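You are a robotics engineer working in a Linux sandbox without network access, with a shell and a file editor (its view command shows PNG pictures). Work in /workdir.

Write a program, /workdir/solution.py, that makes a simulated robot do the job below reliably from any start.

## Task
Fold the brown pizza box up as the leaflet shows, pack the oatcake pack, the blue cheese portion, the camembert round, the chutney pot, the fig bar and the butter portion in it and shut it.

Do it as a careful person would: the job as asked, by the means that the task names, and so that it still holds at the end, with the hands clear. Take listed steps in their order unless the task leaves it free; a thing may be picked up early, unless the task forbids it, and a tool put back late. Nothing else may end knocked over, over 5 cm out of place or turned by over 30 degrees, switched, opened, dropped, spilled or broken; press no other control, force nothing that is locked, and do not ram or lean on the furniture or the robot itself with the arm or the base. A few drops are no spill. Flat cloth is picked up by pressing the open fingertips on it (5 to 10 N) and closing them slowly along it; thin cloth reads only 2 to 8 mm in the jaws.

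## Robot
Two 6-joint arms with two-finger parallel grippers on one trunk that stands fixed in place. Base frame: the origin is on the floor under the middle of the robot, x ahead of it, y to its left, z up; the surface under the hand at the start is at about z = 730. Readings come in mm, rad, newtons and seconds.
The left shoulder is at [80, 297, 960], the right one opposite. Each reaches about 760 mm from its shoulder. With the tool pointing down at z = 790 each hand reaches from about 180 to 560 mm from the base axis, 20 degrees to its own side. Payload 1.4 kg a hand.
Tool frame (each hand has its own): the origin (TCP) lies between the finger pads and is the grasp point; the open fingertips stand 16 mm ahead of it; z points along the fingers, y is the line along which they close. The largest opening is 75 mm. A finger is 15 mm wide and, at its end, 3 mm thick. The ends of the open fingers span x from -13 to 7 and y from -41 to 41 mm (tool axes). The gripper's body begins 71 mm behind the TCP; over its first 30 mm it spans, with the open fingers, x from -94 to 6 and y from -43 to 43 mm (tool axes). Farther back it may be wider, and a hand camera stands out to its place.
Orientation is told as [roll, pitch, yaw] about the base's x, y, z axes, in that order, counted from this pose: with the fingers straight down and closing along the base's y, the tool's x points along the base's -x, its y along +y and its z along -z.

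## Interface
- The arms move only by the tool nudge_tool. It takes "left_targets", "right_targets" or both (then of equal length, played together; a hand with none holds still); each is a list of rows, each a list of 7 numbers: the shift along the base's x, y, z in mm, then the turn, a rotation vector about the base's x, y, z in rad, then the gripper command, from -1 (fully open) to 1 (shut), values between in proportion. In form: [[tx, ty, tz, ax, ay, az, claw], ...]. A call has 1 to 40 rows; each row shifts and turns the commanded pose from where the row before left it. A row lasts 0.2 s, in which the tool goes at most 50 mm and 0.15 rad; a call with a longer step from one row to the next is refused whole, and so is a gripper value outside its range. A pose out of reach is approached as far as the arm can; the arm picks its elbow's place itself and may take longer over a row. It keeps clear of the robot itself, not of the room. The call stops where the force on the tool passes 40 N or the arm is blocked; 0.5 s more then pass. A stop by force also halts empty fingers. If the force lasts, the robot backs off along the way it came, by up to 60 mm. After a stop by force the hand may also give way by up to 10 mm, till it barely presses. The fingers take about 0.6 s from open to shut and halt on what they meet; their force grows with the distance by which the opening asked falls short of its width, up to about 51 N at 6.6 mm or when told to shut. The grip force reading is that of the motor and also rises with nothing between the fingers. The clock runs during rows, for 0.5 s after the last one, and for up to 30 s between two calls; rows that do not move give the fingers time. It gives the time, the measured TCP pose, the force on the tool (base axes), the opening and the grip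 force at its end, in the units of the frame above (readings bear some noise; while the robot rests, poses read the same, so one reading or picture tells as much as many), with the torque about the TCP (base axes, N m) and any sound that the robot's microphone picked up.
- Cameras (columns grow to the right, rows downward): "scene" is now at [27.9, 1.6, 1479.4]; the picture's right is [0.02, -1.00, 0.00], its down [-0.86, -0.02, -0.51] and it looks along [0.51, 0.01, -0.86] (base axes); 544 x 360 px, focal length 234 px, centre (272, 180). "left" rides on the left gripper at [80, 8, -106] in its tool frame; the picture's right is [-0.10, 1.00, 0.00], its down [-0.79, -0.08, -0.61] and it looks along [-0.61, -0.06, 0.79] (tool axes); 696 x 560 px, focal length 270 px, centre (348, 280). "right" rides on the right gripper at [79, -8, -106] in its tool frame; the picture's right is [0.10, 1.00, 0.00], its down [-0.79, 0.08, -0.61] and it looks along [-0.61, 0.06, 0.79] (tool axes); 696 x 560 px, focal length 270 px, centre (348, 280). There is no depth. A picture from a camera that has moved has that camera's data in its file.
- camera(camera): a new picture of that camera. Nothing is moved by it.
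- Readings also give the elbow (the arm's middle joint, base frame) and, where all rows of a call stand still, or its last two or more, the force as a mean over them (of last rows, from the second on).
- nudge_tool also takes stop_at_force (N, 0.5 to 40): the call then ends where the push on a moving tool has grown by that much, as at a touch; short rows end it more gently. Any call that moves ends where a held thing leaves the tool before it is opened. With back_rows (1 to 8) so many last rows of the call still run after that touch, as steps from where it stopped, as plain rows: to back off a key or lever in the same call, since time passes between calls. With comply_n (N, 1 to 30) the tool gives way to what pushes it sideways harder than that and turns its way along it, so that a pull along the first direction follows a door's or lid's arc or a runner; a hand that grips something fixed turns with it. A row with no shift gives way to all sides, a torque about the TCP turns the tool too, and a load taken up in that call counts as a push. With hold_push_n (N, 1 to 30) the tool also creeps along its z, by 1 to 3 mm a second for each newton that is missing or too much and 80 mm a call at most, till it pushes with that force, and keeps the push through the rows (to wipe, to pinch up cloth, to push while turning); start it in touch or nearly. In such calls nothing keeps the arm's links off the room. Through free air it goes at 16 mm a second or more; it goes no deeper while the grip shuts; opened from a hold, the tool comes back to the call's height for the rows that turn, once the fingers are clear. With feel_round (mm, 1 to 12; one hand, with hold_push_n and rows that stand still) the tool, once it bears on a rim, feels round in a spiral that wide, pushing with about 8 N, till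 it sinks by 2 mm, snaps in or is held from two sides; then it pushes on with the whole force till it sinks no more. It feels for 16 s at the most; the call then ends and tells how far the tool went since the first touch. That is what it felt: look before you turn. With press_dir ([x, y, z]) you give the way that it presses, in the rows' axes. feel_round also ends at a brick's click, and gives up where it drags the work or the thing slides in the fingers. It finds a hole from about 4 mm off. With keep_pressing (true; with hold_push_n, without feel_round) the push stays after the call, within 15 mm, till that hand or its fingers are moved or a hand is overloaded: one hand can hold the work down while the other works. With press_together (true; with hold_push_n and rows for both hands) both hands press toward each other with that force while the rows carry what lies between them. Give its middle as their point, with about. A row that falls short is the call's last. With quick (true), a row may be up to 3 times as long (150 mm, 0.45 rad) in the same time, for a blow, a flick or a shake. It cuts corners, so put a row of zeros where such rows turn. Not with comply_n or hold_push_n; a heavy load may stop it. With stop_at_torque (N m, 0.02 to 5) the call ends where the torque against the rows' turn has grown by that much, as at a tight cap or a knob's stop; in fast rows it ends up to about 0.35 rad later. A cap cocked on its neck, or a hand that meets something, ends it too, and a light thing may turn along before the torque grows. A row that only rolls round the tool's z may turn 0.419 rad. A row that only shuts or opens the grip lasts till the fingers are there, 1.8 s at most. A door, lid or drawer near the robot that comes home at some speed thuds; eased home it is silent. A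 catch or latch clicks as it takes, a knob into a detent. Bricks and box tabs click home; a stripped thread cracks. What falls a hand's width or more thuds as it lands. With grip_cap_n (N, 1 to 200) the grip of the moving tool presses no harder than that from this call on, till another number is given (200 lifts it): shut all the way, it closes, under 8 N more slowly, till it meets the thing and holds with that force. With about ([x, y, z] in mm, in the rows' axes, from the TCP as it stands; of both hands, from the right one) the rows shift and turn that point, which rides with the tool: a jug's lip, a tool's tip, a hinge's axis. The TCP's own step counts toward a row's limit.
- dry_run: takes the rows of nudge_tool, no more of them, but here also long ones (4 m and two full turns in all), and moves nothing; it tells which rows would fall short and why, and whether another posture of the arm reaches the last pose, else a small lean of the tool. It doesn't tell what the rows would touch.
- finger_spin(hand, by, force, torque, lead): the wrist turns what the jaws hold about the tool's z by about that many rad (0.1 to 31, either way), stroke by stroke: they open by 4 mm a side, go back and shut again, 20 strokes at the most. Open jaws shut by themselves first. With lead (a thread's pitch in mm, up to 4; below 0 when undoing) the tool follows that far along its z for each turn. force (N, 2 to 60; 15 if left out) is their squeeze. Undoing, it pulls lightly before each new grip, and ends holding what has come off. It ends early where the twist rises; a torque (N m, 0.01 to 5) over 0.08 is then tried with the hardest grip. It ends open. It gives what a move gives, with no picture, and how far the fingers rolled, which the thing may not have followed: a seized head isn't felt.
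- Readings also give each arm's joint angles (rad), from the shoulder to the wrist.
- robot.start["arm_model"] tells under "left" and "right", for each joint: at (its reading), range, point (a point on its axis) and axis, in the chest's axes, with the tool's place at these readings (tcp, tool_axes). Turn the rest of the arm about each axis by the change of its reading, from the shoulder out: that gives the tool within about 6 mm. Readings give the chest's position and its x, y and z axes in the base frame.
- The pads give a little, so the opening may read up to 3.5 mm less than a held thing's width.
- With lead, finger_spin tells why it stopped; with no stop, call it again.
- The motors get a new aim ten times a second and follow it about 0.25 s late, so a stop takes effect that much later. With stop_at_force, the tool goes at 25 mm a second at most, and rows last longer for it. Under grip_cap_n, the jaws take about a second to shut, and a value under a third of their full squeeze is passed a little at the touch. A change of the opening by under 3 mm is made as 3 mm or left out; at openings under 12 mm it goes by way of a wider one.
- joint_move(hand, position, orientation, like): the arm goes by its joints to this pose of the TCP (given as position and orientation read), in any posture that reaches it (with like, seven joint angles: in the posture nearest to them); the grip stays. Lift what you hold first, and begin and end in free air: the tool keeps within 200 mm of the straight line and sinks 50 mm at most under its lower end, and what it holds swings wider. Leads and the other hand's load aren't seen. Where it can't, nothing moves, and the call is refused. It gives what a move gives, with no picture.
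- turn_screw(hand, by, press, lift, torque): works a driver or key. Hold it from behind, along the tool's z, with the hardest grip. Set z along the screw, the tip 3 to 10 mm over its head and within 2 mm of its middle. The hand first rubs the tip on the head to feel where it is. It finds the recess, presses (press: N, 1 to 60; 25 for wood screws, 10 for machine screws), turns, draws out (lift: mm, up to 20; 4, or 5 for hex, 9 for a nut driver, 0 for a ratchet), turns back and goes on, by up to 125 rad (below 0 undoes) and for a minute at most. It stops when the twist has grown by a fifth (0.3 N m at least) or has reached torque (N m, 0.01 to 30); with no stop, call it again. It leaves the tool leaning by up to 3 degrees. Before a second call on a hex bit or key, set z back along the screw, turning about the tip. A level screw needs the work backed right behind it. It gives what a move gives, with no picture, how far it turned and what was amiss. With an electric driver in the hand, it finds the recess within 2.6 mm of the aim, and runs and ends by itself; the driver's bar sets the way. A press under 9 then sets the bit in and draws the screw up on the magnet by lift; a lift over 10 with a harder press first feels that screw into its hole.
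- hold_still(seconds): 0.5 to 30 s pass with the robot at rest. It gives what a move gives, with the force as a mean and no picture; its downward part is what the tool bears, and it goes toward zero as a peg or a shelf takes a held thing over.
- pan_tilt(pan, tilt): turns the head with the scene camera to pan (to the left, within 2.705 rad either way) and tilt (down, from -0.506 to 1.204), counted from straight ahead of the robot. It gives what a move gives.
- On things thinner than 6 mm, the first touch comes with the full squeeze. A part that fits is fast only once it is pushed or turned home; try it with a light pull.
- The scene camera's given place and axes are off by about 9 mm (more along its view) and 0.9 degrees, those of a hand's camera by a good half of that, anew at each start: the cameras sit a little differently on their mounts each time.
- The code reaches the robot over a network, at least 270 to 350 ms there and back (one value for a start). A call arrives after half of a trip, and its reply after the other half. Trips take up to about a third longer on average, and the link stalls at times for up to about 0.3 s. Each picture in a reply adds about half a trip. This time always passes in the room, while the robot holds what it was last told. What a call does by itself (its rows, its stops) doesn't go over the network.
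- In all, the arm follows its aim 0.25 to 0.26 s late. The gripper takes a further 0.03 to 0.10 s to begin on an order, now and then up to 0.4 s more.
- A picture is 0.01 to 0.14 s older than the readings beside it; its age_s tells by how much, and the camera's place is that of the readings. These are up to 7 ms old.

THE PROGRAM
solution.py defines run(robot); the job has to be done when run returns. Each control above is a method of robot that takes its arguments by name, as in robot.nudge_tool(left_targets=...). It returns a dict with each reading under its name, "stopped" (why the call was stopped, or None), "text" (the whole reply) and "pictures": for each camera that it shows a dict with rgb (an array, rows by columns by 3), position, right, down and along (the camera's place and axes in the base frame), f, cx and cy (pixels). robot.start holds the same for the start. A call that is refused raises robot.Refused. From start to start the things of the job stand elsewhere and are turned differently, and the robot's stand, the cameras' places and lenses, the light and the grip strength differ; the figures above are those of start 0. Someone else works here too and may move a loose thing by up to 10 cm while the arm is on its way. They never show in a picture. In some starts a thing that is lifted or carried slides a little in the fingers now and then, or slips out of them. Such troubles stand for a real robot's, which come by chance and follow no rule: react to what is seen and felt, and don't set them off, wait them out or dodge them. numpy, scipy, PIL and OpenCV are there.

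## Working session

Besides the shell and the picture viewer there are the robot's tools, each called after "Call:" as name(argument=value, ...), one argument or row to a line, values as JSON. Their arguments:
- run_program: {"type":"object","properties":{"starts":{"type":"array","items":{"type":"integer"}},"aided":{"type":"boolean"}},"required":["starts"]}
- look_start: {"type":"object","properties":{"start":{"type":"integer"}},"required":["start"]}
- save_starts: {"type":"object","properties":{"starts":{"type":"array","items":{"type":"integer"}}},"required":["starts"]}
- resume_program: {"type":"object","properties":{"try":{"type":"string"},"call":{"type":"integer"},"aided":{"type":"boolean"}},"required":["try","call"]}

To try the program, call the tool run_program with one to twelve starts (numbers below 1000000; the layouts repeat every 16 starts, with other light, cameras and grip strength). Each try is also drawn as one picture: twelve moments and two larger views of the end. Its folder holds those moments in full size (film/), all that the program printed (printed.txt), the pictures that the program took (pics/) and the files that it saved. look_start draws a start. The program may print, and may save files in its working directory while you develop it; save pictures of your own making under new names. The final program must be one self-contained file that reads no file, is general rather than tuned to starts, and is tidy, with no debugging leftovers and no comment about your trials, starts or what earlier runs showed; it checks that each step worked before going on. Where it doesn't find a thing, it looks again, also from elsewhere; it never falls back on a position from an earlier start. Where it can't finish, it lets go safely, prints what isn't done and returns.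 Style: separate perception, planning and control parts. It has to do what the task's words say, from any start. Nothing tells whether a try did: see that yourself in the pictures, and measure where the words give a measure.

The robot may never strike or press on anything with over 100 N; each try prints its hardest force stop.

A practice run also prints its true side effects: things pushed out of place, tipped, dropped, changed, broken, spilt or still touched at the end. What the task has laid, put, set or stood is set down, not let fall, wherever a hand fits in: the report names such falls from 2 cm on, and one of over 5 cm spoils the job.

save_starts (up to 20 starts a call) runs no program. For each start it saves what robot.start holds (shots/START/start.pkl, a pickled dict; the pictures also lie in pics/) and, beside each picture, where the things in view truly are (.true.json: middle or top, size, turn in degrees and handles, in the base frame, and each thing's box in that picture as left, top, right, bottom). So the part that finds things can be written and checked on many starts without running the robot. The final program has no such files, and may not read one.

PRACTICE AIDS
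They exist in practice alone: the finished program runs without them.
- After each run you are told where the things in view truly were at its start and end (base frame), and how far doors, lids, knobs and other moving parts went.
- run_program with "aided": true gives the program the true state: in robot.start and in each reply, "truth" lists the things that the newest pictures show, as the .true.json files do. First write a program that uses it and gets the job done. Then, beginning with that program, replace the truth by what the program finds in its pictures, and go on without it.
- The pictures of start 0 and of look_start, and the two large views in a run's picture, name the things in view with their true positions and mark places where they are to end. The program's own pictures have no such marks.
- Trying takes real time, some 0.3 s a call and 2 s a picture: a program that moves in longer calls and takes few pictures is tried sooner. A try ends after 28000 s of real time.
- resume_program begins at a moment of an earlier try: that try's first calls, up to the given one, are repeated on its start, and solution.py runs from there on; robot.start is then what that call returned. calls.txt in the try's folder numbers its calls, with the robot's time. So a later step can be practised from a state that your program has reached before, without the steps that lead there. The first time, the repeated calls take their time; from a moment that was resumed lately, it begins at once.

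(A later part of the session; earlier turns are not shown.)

```bash
cd /workdir; ls; wc -l src/*.py prim.py ctl2.py
```

```text
an21.py
an25.py
cal.py
cal2.py
cal3.pkl
ctl.py
ctl2.py
e1.py
e10.py
e11.py
e12.py
e13.py
e14.py
e15.py
e16.py
e17.py
e18.py
e19.py
e2.py
e20.py
e21.py
e22.py
e23.py
e24.py
e25.py
e26.py
e27.py
e28.py
e29.py
e3.py
e30.py
e31.py
e32.py
e33.py
e4.py
e5.py
e6.py
e7.py
e8.py
e9.py
fake.py
fitc.py
free.pkl
g1.py
g2.py
g3.py
g4.py
g5.py
kin.py
lay.py
mk.sh
mont.py
pics
prim.py
prim_037.py
prim_041.py
prim_050.py
prim_old.py
reach.py
rect.py
runs
shots
show.py
solution.py
src
start0
t1.py
t2.py
t3.py
t4.py
t5.py
top.py
v
  211 src/a_geom.py
  344 src/b_see.py
  173 prim.py
  142 ctl2.py
  870 total
```

```bash
cd /workdir; cat src/a_geom.py src/b_see.py
```

```text
"""Fold the pizza box, pack the six foods in it and shut it.

Parts: geometry (arms and box), perception (pictures to estimates), control (estimates to rows for
the arms) and planning (the leaflet's steps, each one checked before the next).
Units are mm, N and degrees, except for joint angles and rotation vectors (rad).
"""
import copy

import cv2
import numpy as np
from scipy.ndimage import gaussian_filter1d
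from scipy.spatial.transform import Rotation

# ====================================================================================== geometry

TABLE = 730.0
EX, EY, UP = np.eye(3)
DOWN_POSE = np.diag([-1.0, 1.0, -1.0])
JOINTS = [0, 1, 3, 4, 5, 6]
rad, deg, norm = np.radians, np.degrees, np.linalg.norm


def sin(angle):
    return np.sin(rad(angle))


def cos(angle):
    return np.cos(rad(angle))


def unit(v):
    return np.asarray(v, float) / max(norm(v), 1e-9)


def cross(a, b):
    return np.stack([a[..., 1] * b[..., 2] - a[..., 2] * b[..., 1],
                     a[..., 2] * b[..., 0] - a[..., 0] * b[..., 2],
                     a[..., 0] * b[..., 1] - a[..., 1] * b[..., 0]], -1)


def spin(vector):
    """Rotation matrix of a rotation vector."""
    return cv2.Rodrigues(np.asarray(vector, float))[0]


def turn(axis, angle):
    return spin(unit(axis) * rad(angle))


def turn_between(start, end):
    return Rotation.from_matrix(end @ start.T).as_rotvec()


def tool_axes(along, closing):
    """Tool orientation with the fingers pointing `along` and closing along `closing`."""
    z = unit(along)
    y = unit(closing - z * (closing @ z))
    return np.c_[cross(y, z), y, z]


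def upright(yaw):
    """Fingers straight down; the hand's camera looks toward the heading `yaw`."""
    return turn(UP, yaw) @ DOWN_POSE


def tip_offset(finger, width):
    """A fingertip in the tool frame: finger is -1 or 1, or 0 for the middle between both."""
    return np.array([0, finger * width / 2, 16.0])


class Arm:
    """Kinematics of one arm, from the model that the robot gives."""

    def __init__(self, start, name):
        model, chest = start['arm_model'][name], np.array(start['chest position'])
        self.home = np.array(model['at'])[JOINTS]
        self.low, self.high = np.array(model['range'])[JOINTS].T
        self.points = np.array(model['point'])[JOINTS] + chest
        self.axes = np.array([unit(a) for a in np.array(model['axis'])[JOINTS]])
        self.tcp = np.array(model['tcp']) + chest
        self.tool = Rotation.from_matrix(np.array(model['tool_axes']).T).as_matrix()
        self.middle = np.array([400, 280 * np.sign(self.points[0, 1]), 860.0])

    def moved(self, tilt, shift):
        """The same arm, tilted about the middle of its work space and shifted."""
        arm, R = copy.copy(self), spin(tilt)
        arm.points, arm.tcp = ((p - self.middle) @ R.T + self.middle + shift for p in (self.points, self.tcp))
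        arm.axes, arm.tool = self.axes @ R.T, R @ self.tool
        return arm

    def chain(self, q):
        """TCP position and orientation, and a point and the axis of each joint."""
        R, shift, points, axes = np.eye(3), np.zeros(3), np.empty((6, 3)), np.empty((6, 3))
        for i, (point, axis) in enumerate(zip(self.points, self.axes)):
            points[i], axes[i] = R @ point + shift, R @ axis
            R = R @ spin(axis * (q[i] - self.home[i]))
            shift = points[i] - R @ point
        return R @ self.tcp + shift, R @ self.tool, points, axes

    def pose(self, q):
        return self.chain(q)[:2]

    def follow(self, p, R, q, margin=0.0):
        """Joint angles near q for the pose, and how far they fall short of it."""
        scale = np.array([1, 1, 1, 150, 150, 150.0])
        for _ in range(40):
            at, facing, points, axes = self.chain(q)
            error = np.r_[p - at, turn_between(facing, R)] * scale
            if norm(error) < 0.02:
                break
            J = np.vstack([cross(axes, at - points).T, axes.T]) * scale[:, None]
            step = np.linalg.solve(J.T @ J + 25 * np.eye(6), J.T @ error)
            new = np.clip(q + step * min(1, 0.4 / abs(step).max()), self.low + margin, self.high - margin)
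            if abs(new - q).max() < 1e-5:
                break
            q = new
        return q, norm(error)

    def solve(self, p, R, margin=0.0):
        heading = np.arctan2(*(p - self.points[0])[1::-1])
        for roll in (0, -1.4, 1.4):
            q, short = self.follow(p, R, np.array([heading, 0.8, 1.4, 0.8, 1.57, roll]), margin)
            if short < 0.1:
                return q
        return None

    def gravity(self, q):
        """Joint torques from the arm's own weight, N m."""
        p, R, points, axes = self.chain(q)
        centres = np.array([(points[1] + points[2]) / 2, (points[2] + points[3]) / 2,
                            (points[3] + points[4]) / 2, points[5], p + R @ [-30, 0, -80]])
        weights = 9.81e-3 * np.array([1.4, 1.0, 0.45, 0.4, 0.75]) * (np.arange(2, 7) > np.arange(6)[:, None])
        levers = cross(centres - points[:, None], -UP) * axes[:, None]
        return (levers.sum(2) * weights).sum(1)

    def spheres(self, q, width):
        """The arm and gripper as spheres: rows of x, y, z, radius."""
        p, R, points, axes = self.chain(q)
        along = np.linspace(0, 1, 7)[:, None]
        wrist = points[5] + axes[5] * ((points[4] - points[5]) @ axes[5])
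        motor = unit(points[4] - wrist)
        links = np.r_[points[1] + (points[2] - points[1]) * along, points[2] + (points[3] - points[2]) * along,
                      [wrist, wrist + 45 * motor, (wrist + points[3]) / 2 + 40 * motor]]
        hand = [(-44, 0, -125, 34), (-44, 0, -90, 34), (92, 0, -118, 24), (45, 0, -130, 14), (0, 0, -135, 14)]
        for s in (-1, 1):
            hand += [(-70, 35 * s, -87, 25), (-15, 35 * s, -87, 25)]
            hand += [(x, s * (width / 2 + y), z, r) for x, y, z, r in
                     ((0, 0, 8, 9), (-8, 2, -12, 16), (-20, 5, -40, 26), (-60, 12, -60, 20), (-15, 12, -60, 20))]
        hand = np.array(hand)
        return np.r_[np.c_[links, [45] * 14 + [38] * 3], np.c_[p + hand[:, :3] @ R.T, hand[:, 3]]]


# The blank, flat, in the box frame: origin under the middle of the base, Y toward the front wall,
# X away from the robot. A panel's outline begins and ends on its crease.
CARD = 3.0


def mirrored(half):
    return half + [(-x, y) for x, y in half[::-1]]


def blank_panels():
    panels = {
        'base': (None, mirrored([(94, -99.2), (94, 99)])),
        'front': ('base', mirrored([(95.3, 99), (95.3, 148)])),
        'rim': ('front', mirrored([(91.5, 148), (91.5, 154.8)])),
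        'inner': ('rim', mirrored([(91.3, 154.8), (88.5, 201.5), (69, 201.5), (69, 204.3), (35, 204.3), (35, 201.5)])),
        'back': ('base', mirrored([(94.5, -99.2), (94.5, -148.2)])),
        'lid': ('back', mirrored([(89.6, -148.2), (89.6, -336.5)])),
        'flap': ('lid', mirrored([(85, -336.5), (72.5, -378)]))}
    halves = {
        'side': ('base', [(94, -95.9), (143.2, -95.9), (143.2, 95.4), (94, 95.4)]),
        'front ear': ('side', [(97.5, 95.4), (97.5, 155.3), (131.5, 155.3), (141.5, 134.5), (141.5, 95.4)]),
        'back ear': ('side', [(97.5, -95.9), (97.5, -153.5), (131, -153.5), (141.5, -133), (141.5, -95.9)]),
        'wing': ('lid', [(89.6, -154.5), (99, -157), (110.5, -167), (122, -182), (131, -199), (131, -315), (89.6, -330)])}
    for where, sign in (('near ', -1), ('far ', 1)):
        for name, (parent, outline) in halves.items():
            panels[where + name] = (where + parent if parent == 'side' else parent, [(sign * x, y) for x, y in outline])
    return panels


class Panel:
    def __init__(self, name, parent, outline):
        self.name, self.parent = name, parent
        self.outline = np.c_[outline, np.full(len(outline), CARD / 2)]
        self.hinge = (self.outline[0] + self.outline[-1]) / 2
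        self.out = cross(unit(self.outline[0] - self.outline[-1]), UP)
        self.out *= np.sign(self.out @ (self.outline.mean(0) - self.hinge))
        self.axis = cross(self.out, UP)
        self.length = ((self.outline - self.hinge) @ self.out).max()


PANELS = {name: Panel(name, *data) for name, data in blank_panels().items()}
NAMES = list(PANELS)


def rides_on(name, other):
    return name is not None and (name == other or rides_on(PANELS[name].parent, other))


RIDES = np.array([[rides_on(a, b) for b in NAMES] for a in NAMES])


def panel_poses(place, angles):
    """Rotation and shift of each panel, for the box's place (x, y, yaw) and its crease angles."""
    turns, shifts = [turn(UP, place[2])], [np.array([place[0], place[1], TABLE])]
    for panel, angle in zip(list(PANELS.values())[1:], angles[1:]):
        parent = NAMES.index(panel.parent)
        turns.append(turns[parent] @ turn(panel.axis, angle))
        shifts.append(shifts[parent] + (turns[parent] - turns[-1]) @ panel.hinge)
    return np.array(turns), np.array(shifts)


# ==================================================================================== perception

def edge_samples(spacing=12.0):
    """Points along all cut edges and creases of the blank."""
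    rows = []
    for index, panel in enumerate(PANELS.values()):
        corners = panel.outline
        winding = np.sign(cross(corners, np.roll(corners, -1, 0))[:, 2].sum())
        for k, (a, b) in enumerate(zip(corners, np.roll(corners, -1, 0))):
            count, along = int(round(norm(b - a) / spacing)), unit(b - a)
            for t in (np.arange(count) + 0.5) / max(count, 1):
                point, crease = a + (b - a) * t, k == len(corners) - 1
                joined = any(child.parent == panel.name and abs((point - child.hinge) @ child.out) < 0.7
                             and abs(along @ child.out) < 0.1 for child in PANELS.values())
                if panel.parent and not joined:
                    rows.append([index, crease, *point, *along, *(winding * cross(along, UP))])
    rows = np.array(rows)
    return rows[:, 0].astype(int), rows[:, 1] > 0, rows[:, 2:5], rows[:, 5:8], rows[:, 8:11]


EDGE_PANEL, EDGE_IS_CREASE, EDGE_POINT, EDGE_ALONG, EDGE_OUT = edge_samples()
HULLS = [cv2.convexHull(p.outline[:, :2].astype('f4'))[:, 0] for p in PANELS.values()]


class Camera:
    def __init__(self, picture, position, axes):
        self.f, self.centre = picture['f'], np.array([picture['cx'], picture['cy']]) - 0.5
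        self.position, self.axes = position, axes

    def project(self, points):
        local = (points - self.position) @ self.axes
        depth = np.maximum(local[..., 2:], 1e-3)
        return self.centre + self.f * local[..., :2] / depth, depth[..., 0]

    def on_plane(self, pixels, height):
        rays = np.concatenate([(pixels - self.centre) / self.f, np.ones_like(pixels[..., :1])], -1) @ self.axes.T
        return self.position + rays * (height - self.position[2]) / np.minimum(rays[..., 2:], -1e-3)


class Shot:
    """A hand camera's picture, with the arm's state and a mask of what the robot doesn't cover."""

    def __init__(self, picture, name, arm, read, joints, width, other_spheres):
        self.picture, self.name, self.joints = picture, name, joints
        self.rgb = np.asarray(picture['rgb'])
        self.grey = cv2.GaussianBlur(np.log(self.rgb.astype('f4').mean(2) + 6), (0, 0), 0.7)
        p, R = arm.pose(read)
        axes = Rotation.from_matrix(np.array([picture[k] for k in ('right', 'down', 'along')]).T).as_matrix()
        self.mount, self.mount_axes = R.T @ (picture['position'] - p), R.T @ axes
        self.width, self.other_spheres = width, other_spheres
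        self.clear = None

    def mask_robot(self, camera, tool):
        covered = np.zeros(self.grey.shape, 'u1')
        parts = [[(x, y, z) for x in (-94, 10) for y in (-56, 56) for z in (-66, -135)]]
        for s in (-1, 1):
            parts.append([(x, s * (self.width / 2 + y), z) for z, low, thick in ((16, -6, 3), (-15, -30, 10), (-65, -94, 32))
                          for x in (low, 7) for y in (0, thick)])
        for part in parts:
            pixels, _ = camera.project(tool[0] + np.array(part) @ tool[1].T)
            cv2.fillConvexPoly(covered, cv2.convexHull(np.clip(pixels, -5e3, 5e3).astype('i4')), 1)
        for (u, v), depth, radius in zip(*camera.project(self.other_spheres[:, :3]), self.other_spheres[:, 3]):
            if depth > 40 and max(abs(u), abs(v)) < 5e3:
                cv2.circle(covered, (int(u), int(v)), int(1.2 * radius * camera.f / depth), 1, -1)
        self.clear = cv2.erode(1 - covered, np.ones((15, 15)), borderValue=0).astype('f4')


def lookup(image, pixels):
    flat = np.clip(pixels, -9, 5e3).astype('f4').reshape(len(pixels), -1, 2)
    values = cv2.remap(image, flat, None, cv2.INTER_LINEAR, borderMode=cv2.BORDER_REPLICATE)
    return values.reshape(pixels.shape[:-1] + image.shape[2:])


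def hidden_by_box(points, eye, turns, shifts, own=-1, ignore=()):
    """Which points have a panel between them and the eye."""
    hidden = np.zeros(len(points), bool)
    for k, hull in enumerate(HULLS):
        if NAMES[k] not in ignore:
            local, start = (points - shifts[k]) @ turns[k], (eye - shifts[k]) @ turns[k]
            height = (local[:, 2] - CARD / 2) * np.sign(start[2] - CARD / 2)
            share = (CARD / 2 - start[2]) / np.where(height < 0, local[:, 2] - start[2], 1)
            crossing = start[:2] + (local[:, :2] - start[:2]) * share[:, None]
            sides, offsets = np.roll(hull, -1, 0) - hull, crossing[:, None] - hull
            inside = (sides[:, 0] * offsets[..., 1] - sides[:, 1] * offsets[..., 0]) / norm(sides, axis=1) > 0.3
            hidden |= (height < -1) & inside.all(1) & (own != k)
    return hidden


class Edges:
    """The box's edges as a camera would see them, and the traces of edges in the picture across each."""

    def __init__(self, camera, place, angles, ignore=(), only=None):
        self.camera = camera
        self.turns, self.shifts = turns, shifts = panel_poses(place, angles)
        R, angle = turns[EDGE_PANEL], np.asarray(angles)[EDGE_PANEL]
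        middle, along, out = (np.einsum('nij,nj->ni', R, v) for v in (EDGE_POINT, EDGE_ALONG, EDGE_OUT))
        middle += shifts[EDGE_PANEL]
        sight = camera.position - middle
        face = np.sign((sight * R[:, :, 2]).sum(1))
        inset = EDGE_IS_CREASE * (face > 0) * CARD / 2 * np.tan(rad(np.clip(angle, 0, 120) / 2))
        points = middle + R[:, :, 2] * (face * CARD / 2)[:, None] - out * inset[:, None]
        wanted = np.array([n not in ignore and (only is None or rides_on(n, only)) for n in NAMES])[EDGE_PANEL]
        lifted = points + R[:, :, 2] * face[:, None] * 0.5 - out * EDGE_IS_CREASE[:, None]
        keep = wanted & (camera.project(points)[1] > 25)
        keep[keep] = ~hidden_by_box(lifted[keep], camera.position, turns, shifts, EDGE_PANEL[keep], ignore)
        self.panel, self.points, self.along = EDGE_PANEL[keep], points[keep], along[keep]
        self.soft = (EDGE_IS_CREASE & (angle < 14))[keep]
        self.pixels, self.depth = camera.project(self.points)
        self.stroke = camera.project(self.points + self.along)[0] - self.pixels
        across = camera.project(self.points + out[keep])[0] - self.pixels
        self.normal = self.stroke[:, ::-1] * [1, -1] / (norm(self.stroke, axis=1)[:, None] + 1e-9)
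        scale = (across * self.normal).sum(1)
        self.normal *= np.where(scale < 0, -1, 1)[:, None]
        self.step = np.where(self.soft, np.clip(0.55 * abs(scale), 0.45, 1.5), 0.6)
        cut_face_seen = (sight * out).sum(1) > 0.25 * norm(sight, axis=1)
        self.darkens = (cut_face_seen & ~EDGE_IS_CREASE)[keep]

    def trace(self, shot, reach):
        """Peaks of edge strength (0 to 1) within `reach` steps to either side of each sample."""
        offsets = np.arange(-reach - 16, reach + 17)
        line = self.pixels[:, None] + self.normal[:, None] * (self.step[:, None] * offsets)[..., None]
        length = norm(self.stroke, axis=1, keepdims=True) + 1e-9
        taps = (self.stroke * np.clip(6 * length, 3, 14) / length)[:, None] * np.linspace(-1, 1, 9)[:, None]
        profile = lookup(shot.grey, line[:, :, None] + taps[:, None]).mean(2)
        clear = lookup(shot.clear, line) > 0.5
        slope = gaussian_filter1d(profile, 1.7, order=1) * 6
        sharp = abs(slope) - 0.7 * abs(gaussian_filter1d(profile, 8, order=1)) * 6
        sharp *= np.where(self.darkens[:, None] & (slope > 0), 0.25, 1)
        valley = gaussian_filter1d(profile, 8) - gaussian_filter1d(profile, 3.2)
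        valley -= 2.5 * abs(gaussian_filter1d(profile, 6, order=1))
        strength = np.where(self.soft[:, None], valley / 0.012, sharp / 0.05)
        peak = (strength > np.roll(strength, 1, 1)) & (strength >= np.roll(strength, -1, 1)) & (strength > 0) & clear
        self.peaks = (peak * strength ** 2 / (1 + strength ** 2))[:, 16:-16]
        self.clear = clear[:, 16:-16]
        return self

    def support(self, blur):
        """For each sample and offset: how much edge lies near, and where its middle is."""
        offsets = np.arange(self.peaks.shape[1]) - self.peaks.shape[1] // 2
        weight, moment = (gaussian_filter1d(v, blur, mode='constant') * blur * 2.5 for v in (self.peaks, self.peaks * offsets))
        return weight, moment / (weight + 1e-9)

    def gradient(self):
        """How many steps each sample moves across itself for a twist (turn, shift) of its panel."""
        camera = self.camera
        slant = ((self.pixels - camera.centre) * self.normal).sum(1, keepdims=True)
        push = np.c_[camera.f * self.normal, -slant] @ camera.axes.T / (self.depth * self.step)[:, None]
        return np.c_[cross(self.points, push), push]


def evidence(weight, clear):
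    """Log odds that a sample lies on an edge of the box."""
    return np.log(0.35 + 2.6 * np.minimum(weight, 1)) * clear


def twists(points, axes):
    return np.c_[axes, cross(points, axes)]


class Belief:
    """Gaussian estimate of the arms' errors, the box's place and its creases.

    For each arm: joint offsets (6) and gains (6), tilt and shift of its foot (6), turn and shift of its
    camera (6). JITTER is the error of a single picture's camera pose."""

    ARM = {'right': slice(0, 24), 'left': slice(24, 48)}
    PLACE, ANGLES, JITTER = slice(48, 51), slice(51, 51 + len(NAMES)), slice(-6, None)

    def __init__(self, arms):
        self.arms = arms
        self.jitter = np.array([rad(0.15)] * 3 + [0.5] * 3)
        self.cov = np.diag(np.r_[np.ones(51), np.full(len(NAMES), 1e-3), self.jitter] ** 2)
        self.mean = np.zeros(len(self.cov))
        for name, where in self.ARM.items():
            arm = arms[name]
            p, _, points, axes = arm.chain(arm.solve(arm.middle, DOWN_POSE))
            root = np.diag(np.r_[rad([0.9] * 3 + [2.6] * 3), [0.009] * 6, rad([0.3, 0.5, 0.3]), [3.5] * 3, [rad(0.4)] * 3, [4.5] * 3])
            root[15:18, :6] = -cross(axes, p - points).T @ root[:6, :6]
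            self.cov[where, where] = root @ root.T
            self.mean[where][13] = rad(-0.8)
        self.random = np.random.default_rng(0)

    place = property(lambda self: self.mean[self.PLACE])
    angles = property(lambda self: self.mean[self.ANGLES])

    def true_arm(self, name, mean=None):
        """The arm as it truly stands, with the offsets and gains of its joints."""
        errors = (self.mean if mean is None else mean)[self.ARM[name]]
        return self.arms[name].moved(errors[12:15], errors[15:18]), errors[:6].copy(), errors[6:12].copy()

    def angle(self, name):
        return self.angles[NAMES.index(name)]

    def reset(self, where, values, spread):
        self.mean[where] = values
        self.cov[where, :] = self.cov[:, where] = 0
        index = np.arange(len(self.mean))[where]
        self.cov[index, index] = np.square(spread)

    def set_angle(self, name, value, spread):
        self.reset(self.ANGLES.start + NAMES.index(name), value, spread)

    def loosen(self, shift, yaw):
        """The box may have moved by about this much."""
        self.cov[self.PLACE, self.PLACE] += np.diag([shift, shift, yaw]) ** 2

    def camera(self, shot, mean=None):
        """The camera's estimated pose, the tool's, and the twists of the camera by the state's parts."""
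        mean = self.mean if mean is None else mean
        mount = mean[self.ARM[shot.name]][18:] + mean[self.JITTER]
        arm, offsets, gains = self.true_arm(shot.name, mean)
        swing = shot.joints - arm.home
        p, R, points, axes = arm.chain(shot.joints + offsets + gains * swing)
        camera = Camera(shot.picture, p + R @ (shot.mount + mount[3:]), R @ spin(mount[:3]) @ shot.mount_axes)
        joints, still = twists(points, axes), np.zeros((3, 3))
        moves = np.r_[joints, joints * swing[:, None], twists(arm.middle, np.eye(3)), np.c_[still, np.eye(3)],
                      twists(camera.position, R.T), np.c_[still, R.T]]
        return camera, (p, R), moves

    def jacobian(self, shot, edges, mean):
        gradient, moves = edges.gradient(), self.camera(shot, mean)[2]
        J = np.zeros((len(gradient), len(mean)))
        J[:, self.ARM[shot.name]] = -gradient @ moves.T
        J[:, self.JITTER] = -gradient @ moves[18:].T
        J[:, self.PLACE] = np.c_[gradient[:, 3:5], gradient @ rad(twists(edges.shifts[:1], UP[None])[0])]
        hinges, axes = (np.einsum('nij,nj->ni', edges.turns, [getattr(p, k) for p in PANELS.values()]) for k in ('hinge', 'axis'))
        creases = gradient @ rad(twists(hinges + edges.shifts, axes)).T * RIDES[edges.panel]
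        J[:, self.ANGLES.start + 1:self.ANGLES.stop] = creases[:, 1:]
        return J

    def match(self, shot, mean, spread, tries, ignore=()):
        """Slide the edge model onto the picture from many starting points around `mean`.

        `spread` scales their scatter. Gives the best one's score, state and covariance, and the share of
        the edges in view that were found."""
        edges = Edges(self.camera(shot, mean)[0], mean[self.PLACE], mean[self.ANGLES], ignore)
        if len(edges.points) < 10:
            return -np.inf, mean, self.cov, 0.0
        root = np.linalg.cholesky(self.cov + 1e-12 * np.eye(len(mean)))
        J = self.jacobian(shot, edges, mean) @ root
        inside = (abs(edges.pixels - edges.camera.centre) < edges.camera.centre + 20).all(1)
        basis = np.linalg.svd(J * inside[:, None], full_matrices=False)[2][:12]
        A, prior = J @ basis.T, np.linalg.solve(root, self.mean - mean)
        width = np.median(norm(A[inside], axis=1)) * spread if inside.any() else 0
        reach = int(np.clip(4 * width, 14, 130))
        edges.trace(shot, reach)
        states = self.random.normal(size=(tries, len(basis))) * spread * (np.arange(tries) > 0)[:, None]
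        rows, outer = np.arange(len(A)), (A[:, :, None] * A[:, None]).reshape(len(A), -1)
        for blur in np.repeat([b for b in (12, 7, 4) if b < 0.6 * width] + [2.5, 1.7], 3):
            weight, middle = edges.support(blur)
            index = np.clip(np.rint(states @ A.T).astype(int) + reach, 0, 2 * reach)
            trust = weight[rows, index] / (weight[rows, index] + 0.25) / (blur + 1) ** 2 * inside
            information = (trust @ outer).reshape(tries, len(basis), -1) + np.eye(len(basis))
            states = np.linalg.solve(information, ((trust * middle[rows, index]) @ A + basis @ prior)[..., None])[..., 0]
        index = np.clip(np.rint(states @ A.T).astype(int) + reach, 0, 2 * reach)
        scores = evidence(weight[rows, index], edges.clear[rows, index]).sum(1) - ((states - basis @ prior) ** 2).sum(1)
        best = scores.argmax()
        state = prior + basis.T @ (states[best] - basis @ prior)
        cov = root @ (np.eye(len(mean)) + basis.T @ (np.linalg.inv(information[best]) - np.eye(len(basis))) @ basis) @ root.T
        seen = edges.clear[rows, index[best]]
        found = (weight[rows, index[best]][seen] > 0.3).sum() / max(seen.sum(), 25)
        return scores[best], mean + root @ state, cov, found

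    def settle(self, shot, mean, spread=1.2, tries=150, ignore=()):
        for k in range(3):
            score, mean, cov, found = self.match(shot, mean, spread * (1, 0.25, 0)[k], (tries, 20, 1)[k], ignore)
        return score, mean, cov, found

    def accept(self, mean, cov):
        self.mean, self.cov = mean, cov
        self.reset(self.JITTER, 0, self.jitter)
        for arm in self.ARM.values():
            self.cov[arm, arm] += np.diag([rad(0.02)] * 6 + [0] * 9 + [0.1] * 3 + [0] * 6) ** 2

    def rough_places(self, shot, xs, ys, yaws, count):
        """The likeliest places of the box on a grid, by the picture's edges of each direction."""
        maps = []
        for heading in np.arange(12) * 15:
            u, v = np.meshgrid(np.arange(-9, 10), np.arange(-9, 10))
            along, across = u * cos(heading) + v * sin(heading), v * cos(heading) - u * sin(heading)
            bell = np.exp(-along ** 2 / 40 - across ** 2 / 4.5)
            kernels = (bell * across, bell * (across ** 2 - (bell * across ** 2).sum() / bell.sum()))
            step, valley = (cv2.filter2D(shot.grey, -1, (2 * k / abs(k).sum()).astype('f4')) for k in kernels)
            for strength in (abs(step) / 0.05, np.maximum(valley - 0.5 * abs(step), 0) / 0.02):
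                near = cv2.dilate(strength ** 2 / (1 + strength ** 2) * shot.clear, np.ones((9, 9)))
                maps.append((near - cv2.GaussianBlur(near, (0, 0), 16)) * shot.clear)
        maps, camera, results = np.array(maps), self.camera(shot)[0], []
        shifts = np.array([(x, y, 0) for x in xs for y in ys])
        for yaw in yaws:
            edges = Edges(camera, (xs.mean(), ys.mean(), yaw), self.angles)
            points = edges.points[::2] + (shifts - shifts.mean(0))[:, None]
            pixels = camera.project(points)[0]
            stroke = camera.project(points + edges.along[::2])[0] - pixels
            layer = np.rint(deg(np.arctan2(stroke[..., 1], stroke[..., 0])) / 15).astype(int) % 12 * 2 + edges.soft[::2]
            u, v = np.clip(pixels, 0, np.array(shot.grey.shape[::-1]) - 1).astype(int).T
            results.append(np.c_[shifts[:, :2], np.full(len(shifts), yaw), maps[layer.T, v, u].sum(0)])
        results, places = np.concatenate(results), []
        for _ in range(count):
            places.append(results[results[:, 3].argmax(), :3])
            results = results[(abs(results[:, :3] - places[-1]) > (20, 20, 7)).any(1)]
        return places

    def find(self, shot, xs, ys, yaws):
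        """Search a wide area for the box; gives the share of its edges that were found."""
        shot.mask_robot(*self.camera(shot)[:2])
        results, mean, cov = [], self.mean, self.cov
        for place in self.rough_places(shot, xs, ys, yaws, 4):
            self.mean, self.cov = mean.copy(), cov.copy()
            self.reset(self.PLACE, place, (25, 25, 5))
            results.append(self.settle(shot, self.mean, 0.6, 400))
        self.mean, self.cov = mean, cov
        score, mean, cov, found = max(results, key=lambda r: r[0])
        if found > 0.5:
            self.accept(mean, cov)
        return found

    def scan(self, shot, mean, name, angles):
        """The angle at which a panel's edges fit the picture best, and their evidence."""
        camera, scores = self.camera(shot, mean)[0], []
        for angle in angles:
            trial = mean[self.ANGLES].copy()
            trial[NAMES.index(name)] = angle
            edges = Edges(camera, mean[self.PLACE], trial, only=name)
            scores.append(evidence(edges.trace(shot, 8).support(3.0)[0][:, 8], edges.clear[:, 8]).sum() if len(edges.points) else 0)
        return angles[np.argmax(scores)], max(scores)

    def track(self, shot, unknown=None):
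        """Update from a picture. `unknown` maps panels to the range in which their angle is sought."""
        shot.mask_robot(*self.camera(shot)[:2])
        unknown = unknown or {}
        ignore = [n for n in NAMES if any(rides_on(n, other) for other in unknown)]
        score, mean, cov, found = self.settle(shot, self.mean, ignore=ignore)
        if unknown:
            for name, (low, high) in unknown.items():
                angle, _ = self.scan(shot, mean, name, np.arange(low, high + 1, 2.5))
                self.set_angle(name, angle, 4)
                mean[self.ANGLES.start + NAMES.index(name)] = angle
            score, mean, cov, found = self.settle(shot, mean, 0.1, 20)
        self.score = score
        if found > 0.45:
            self.accept(mean, cov)
        return found
```

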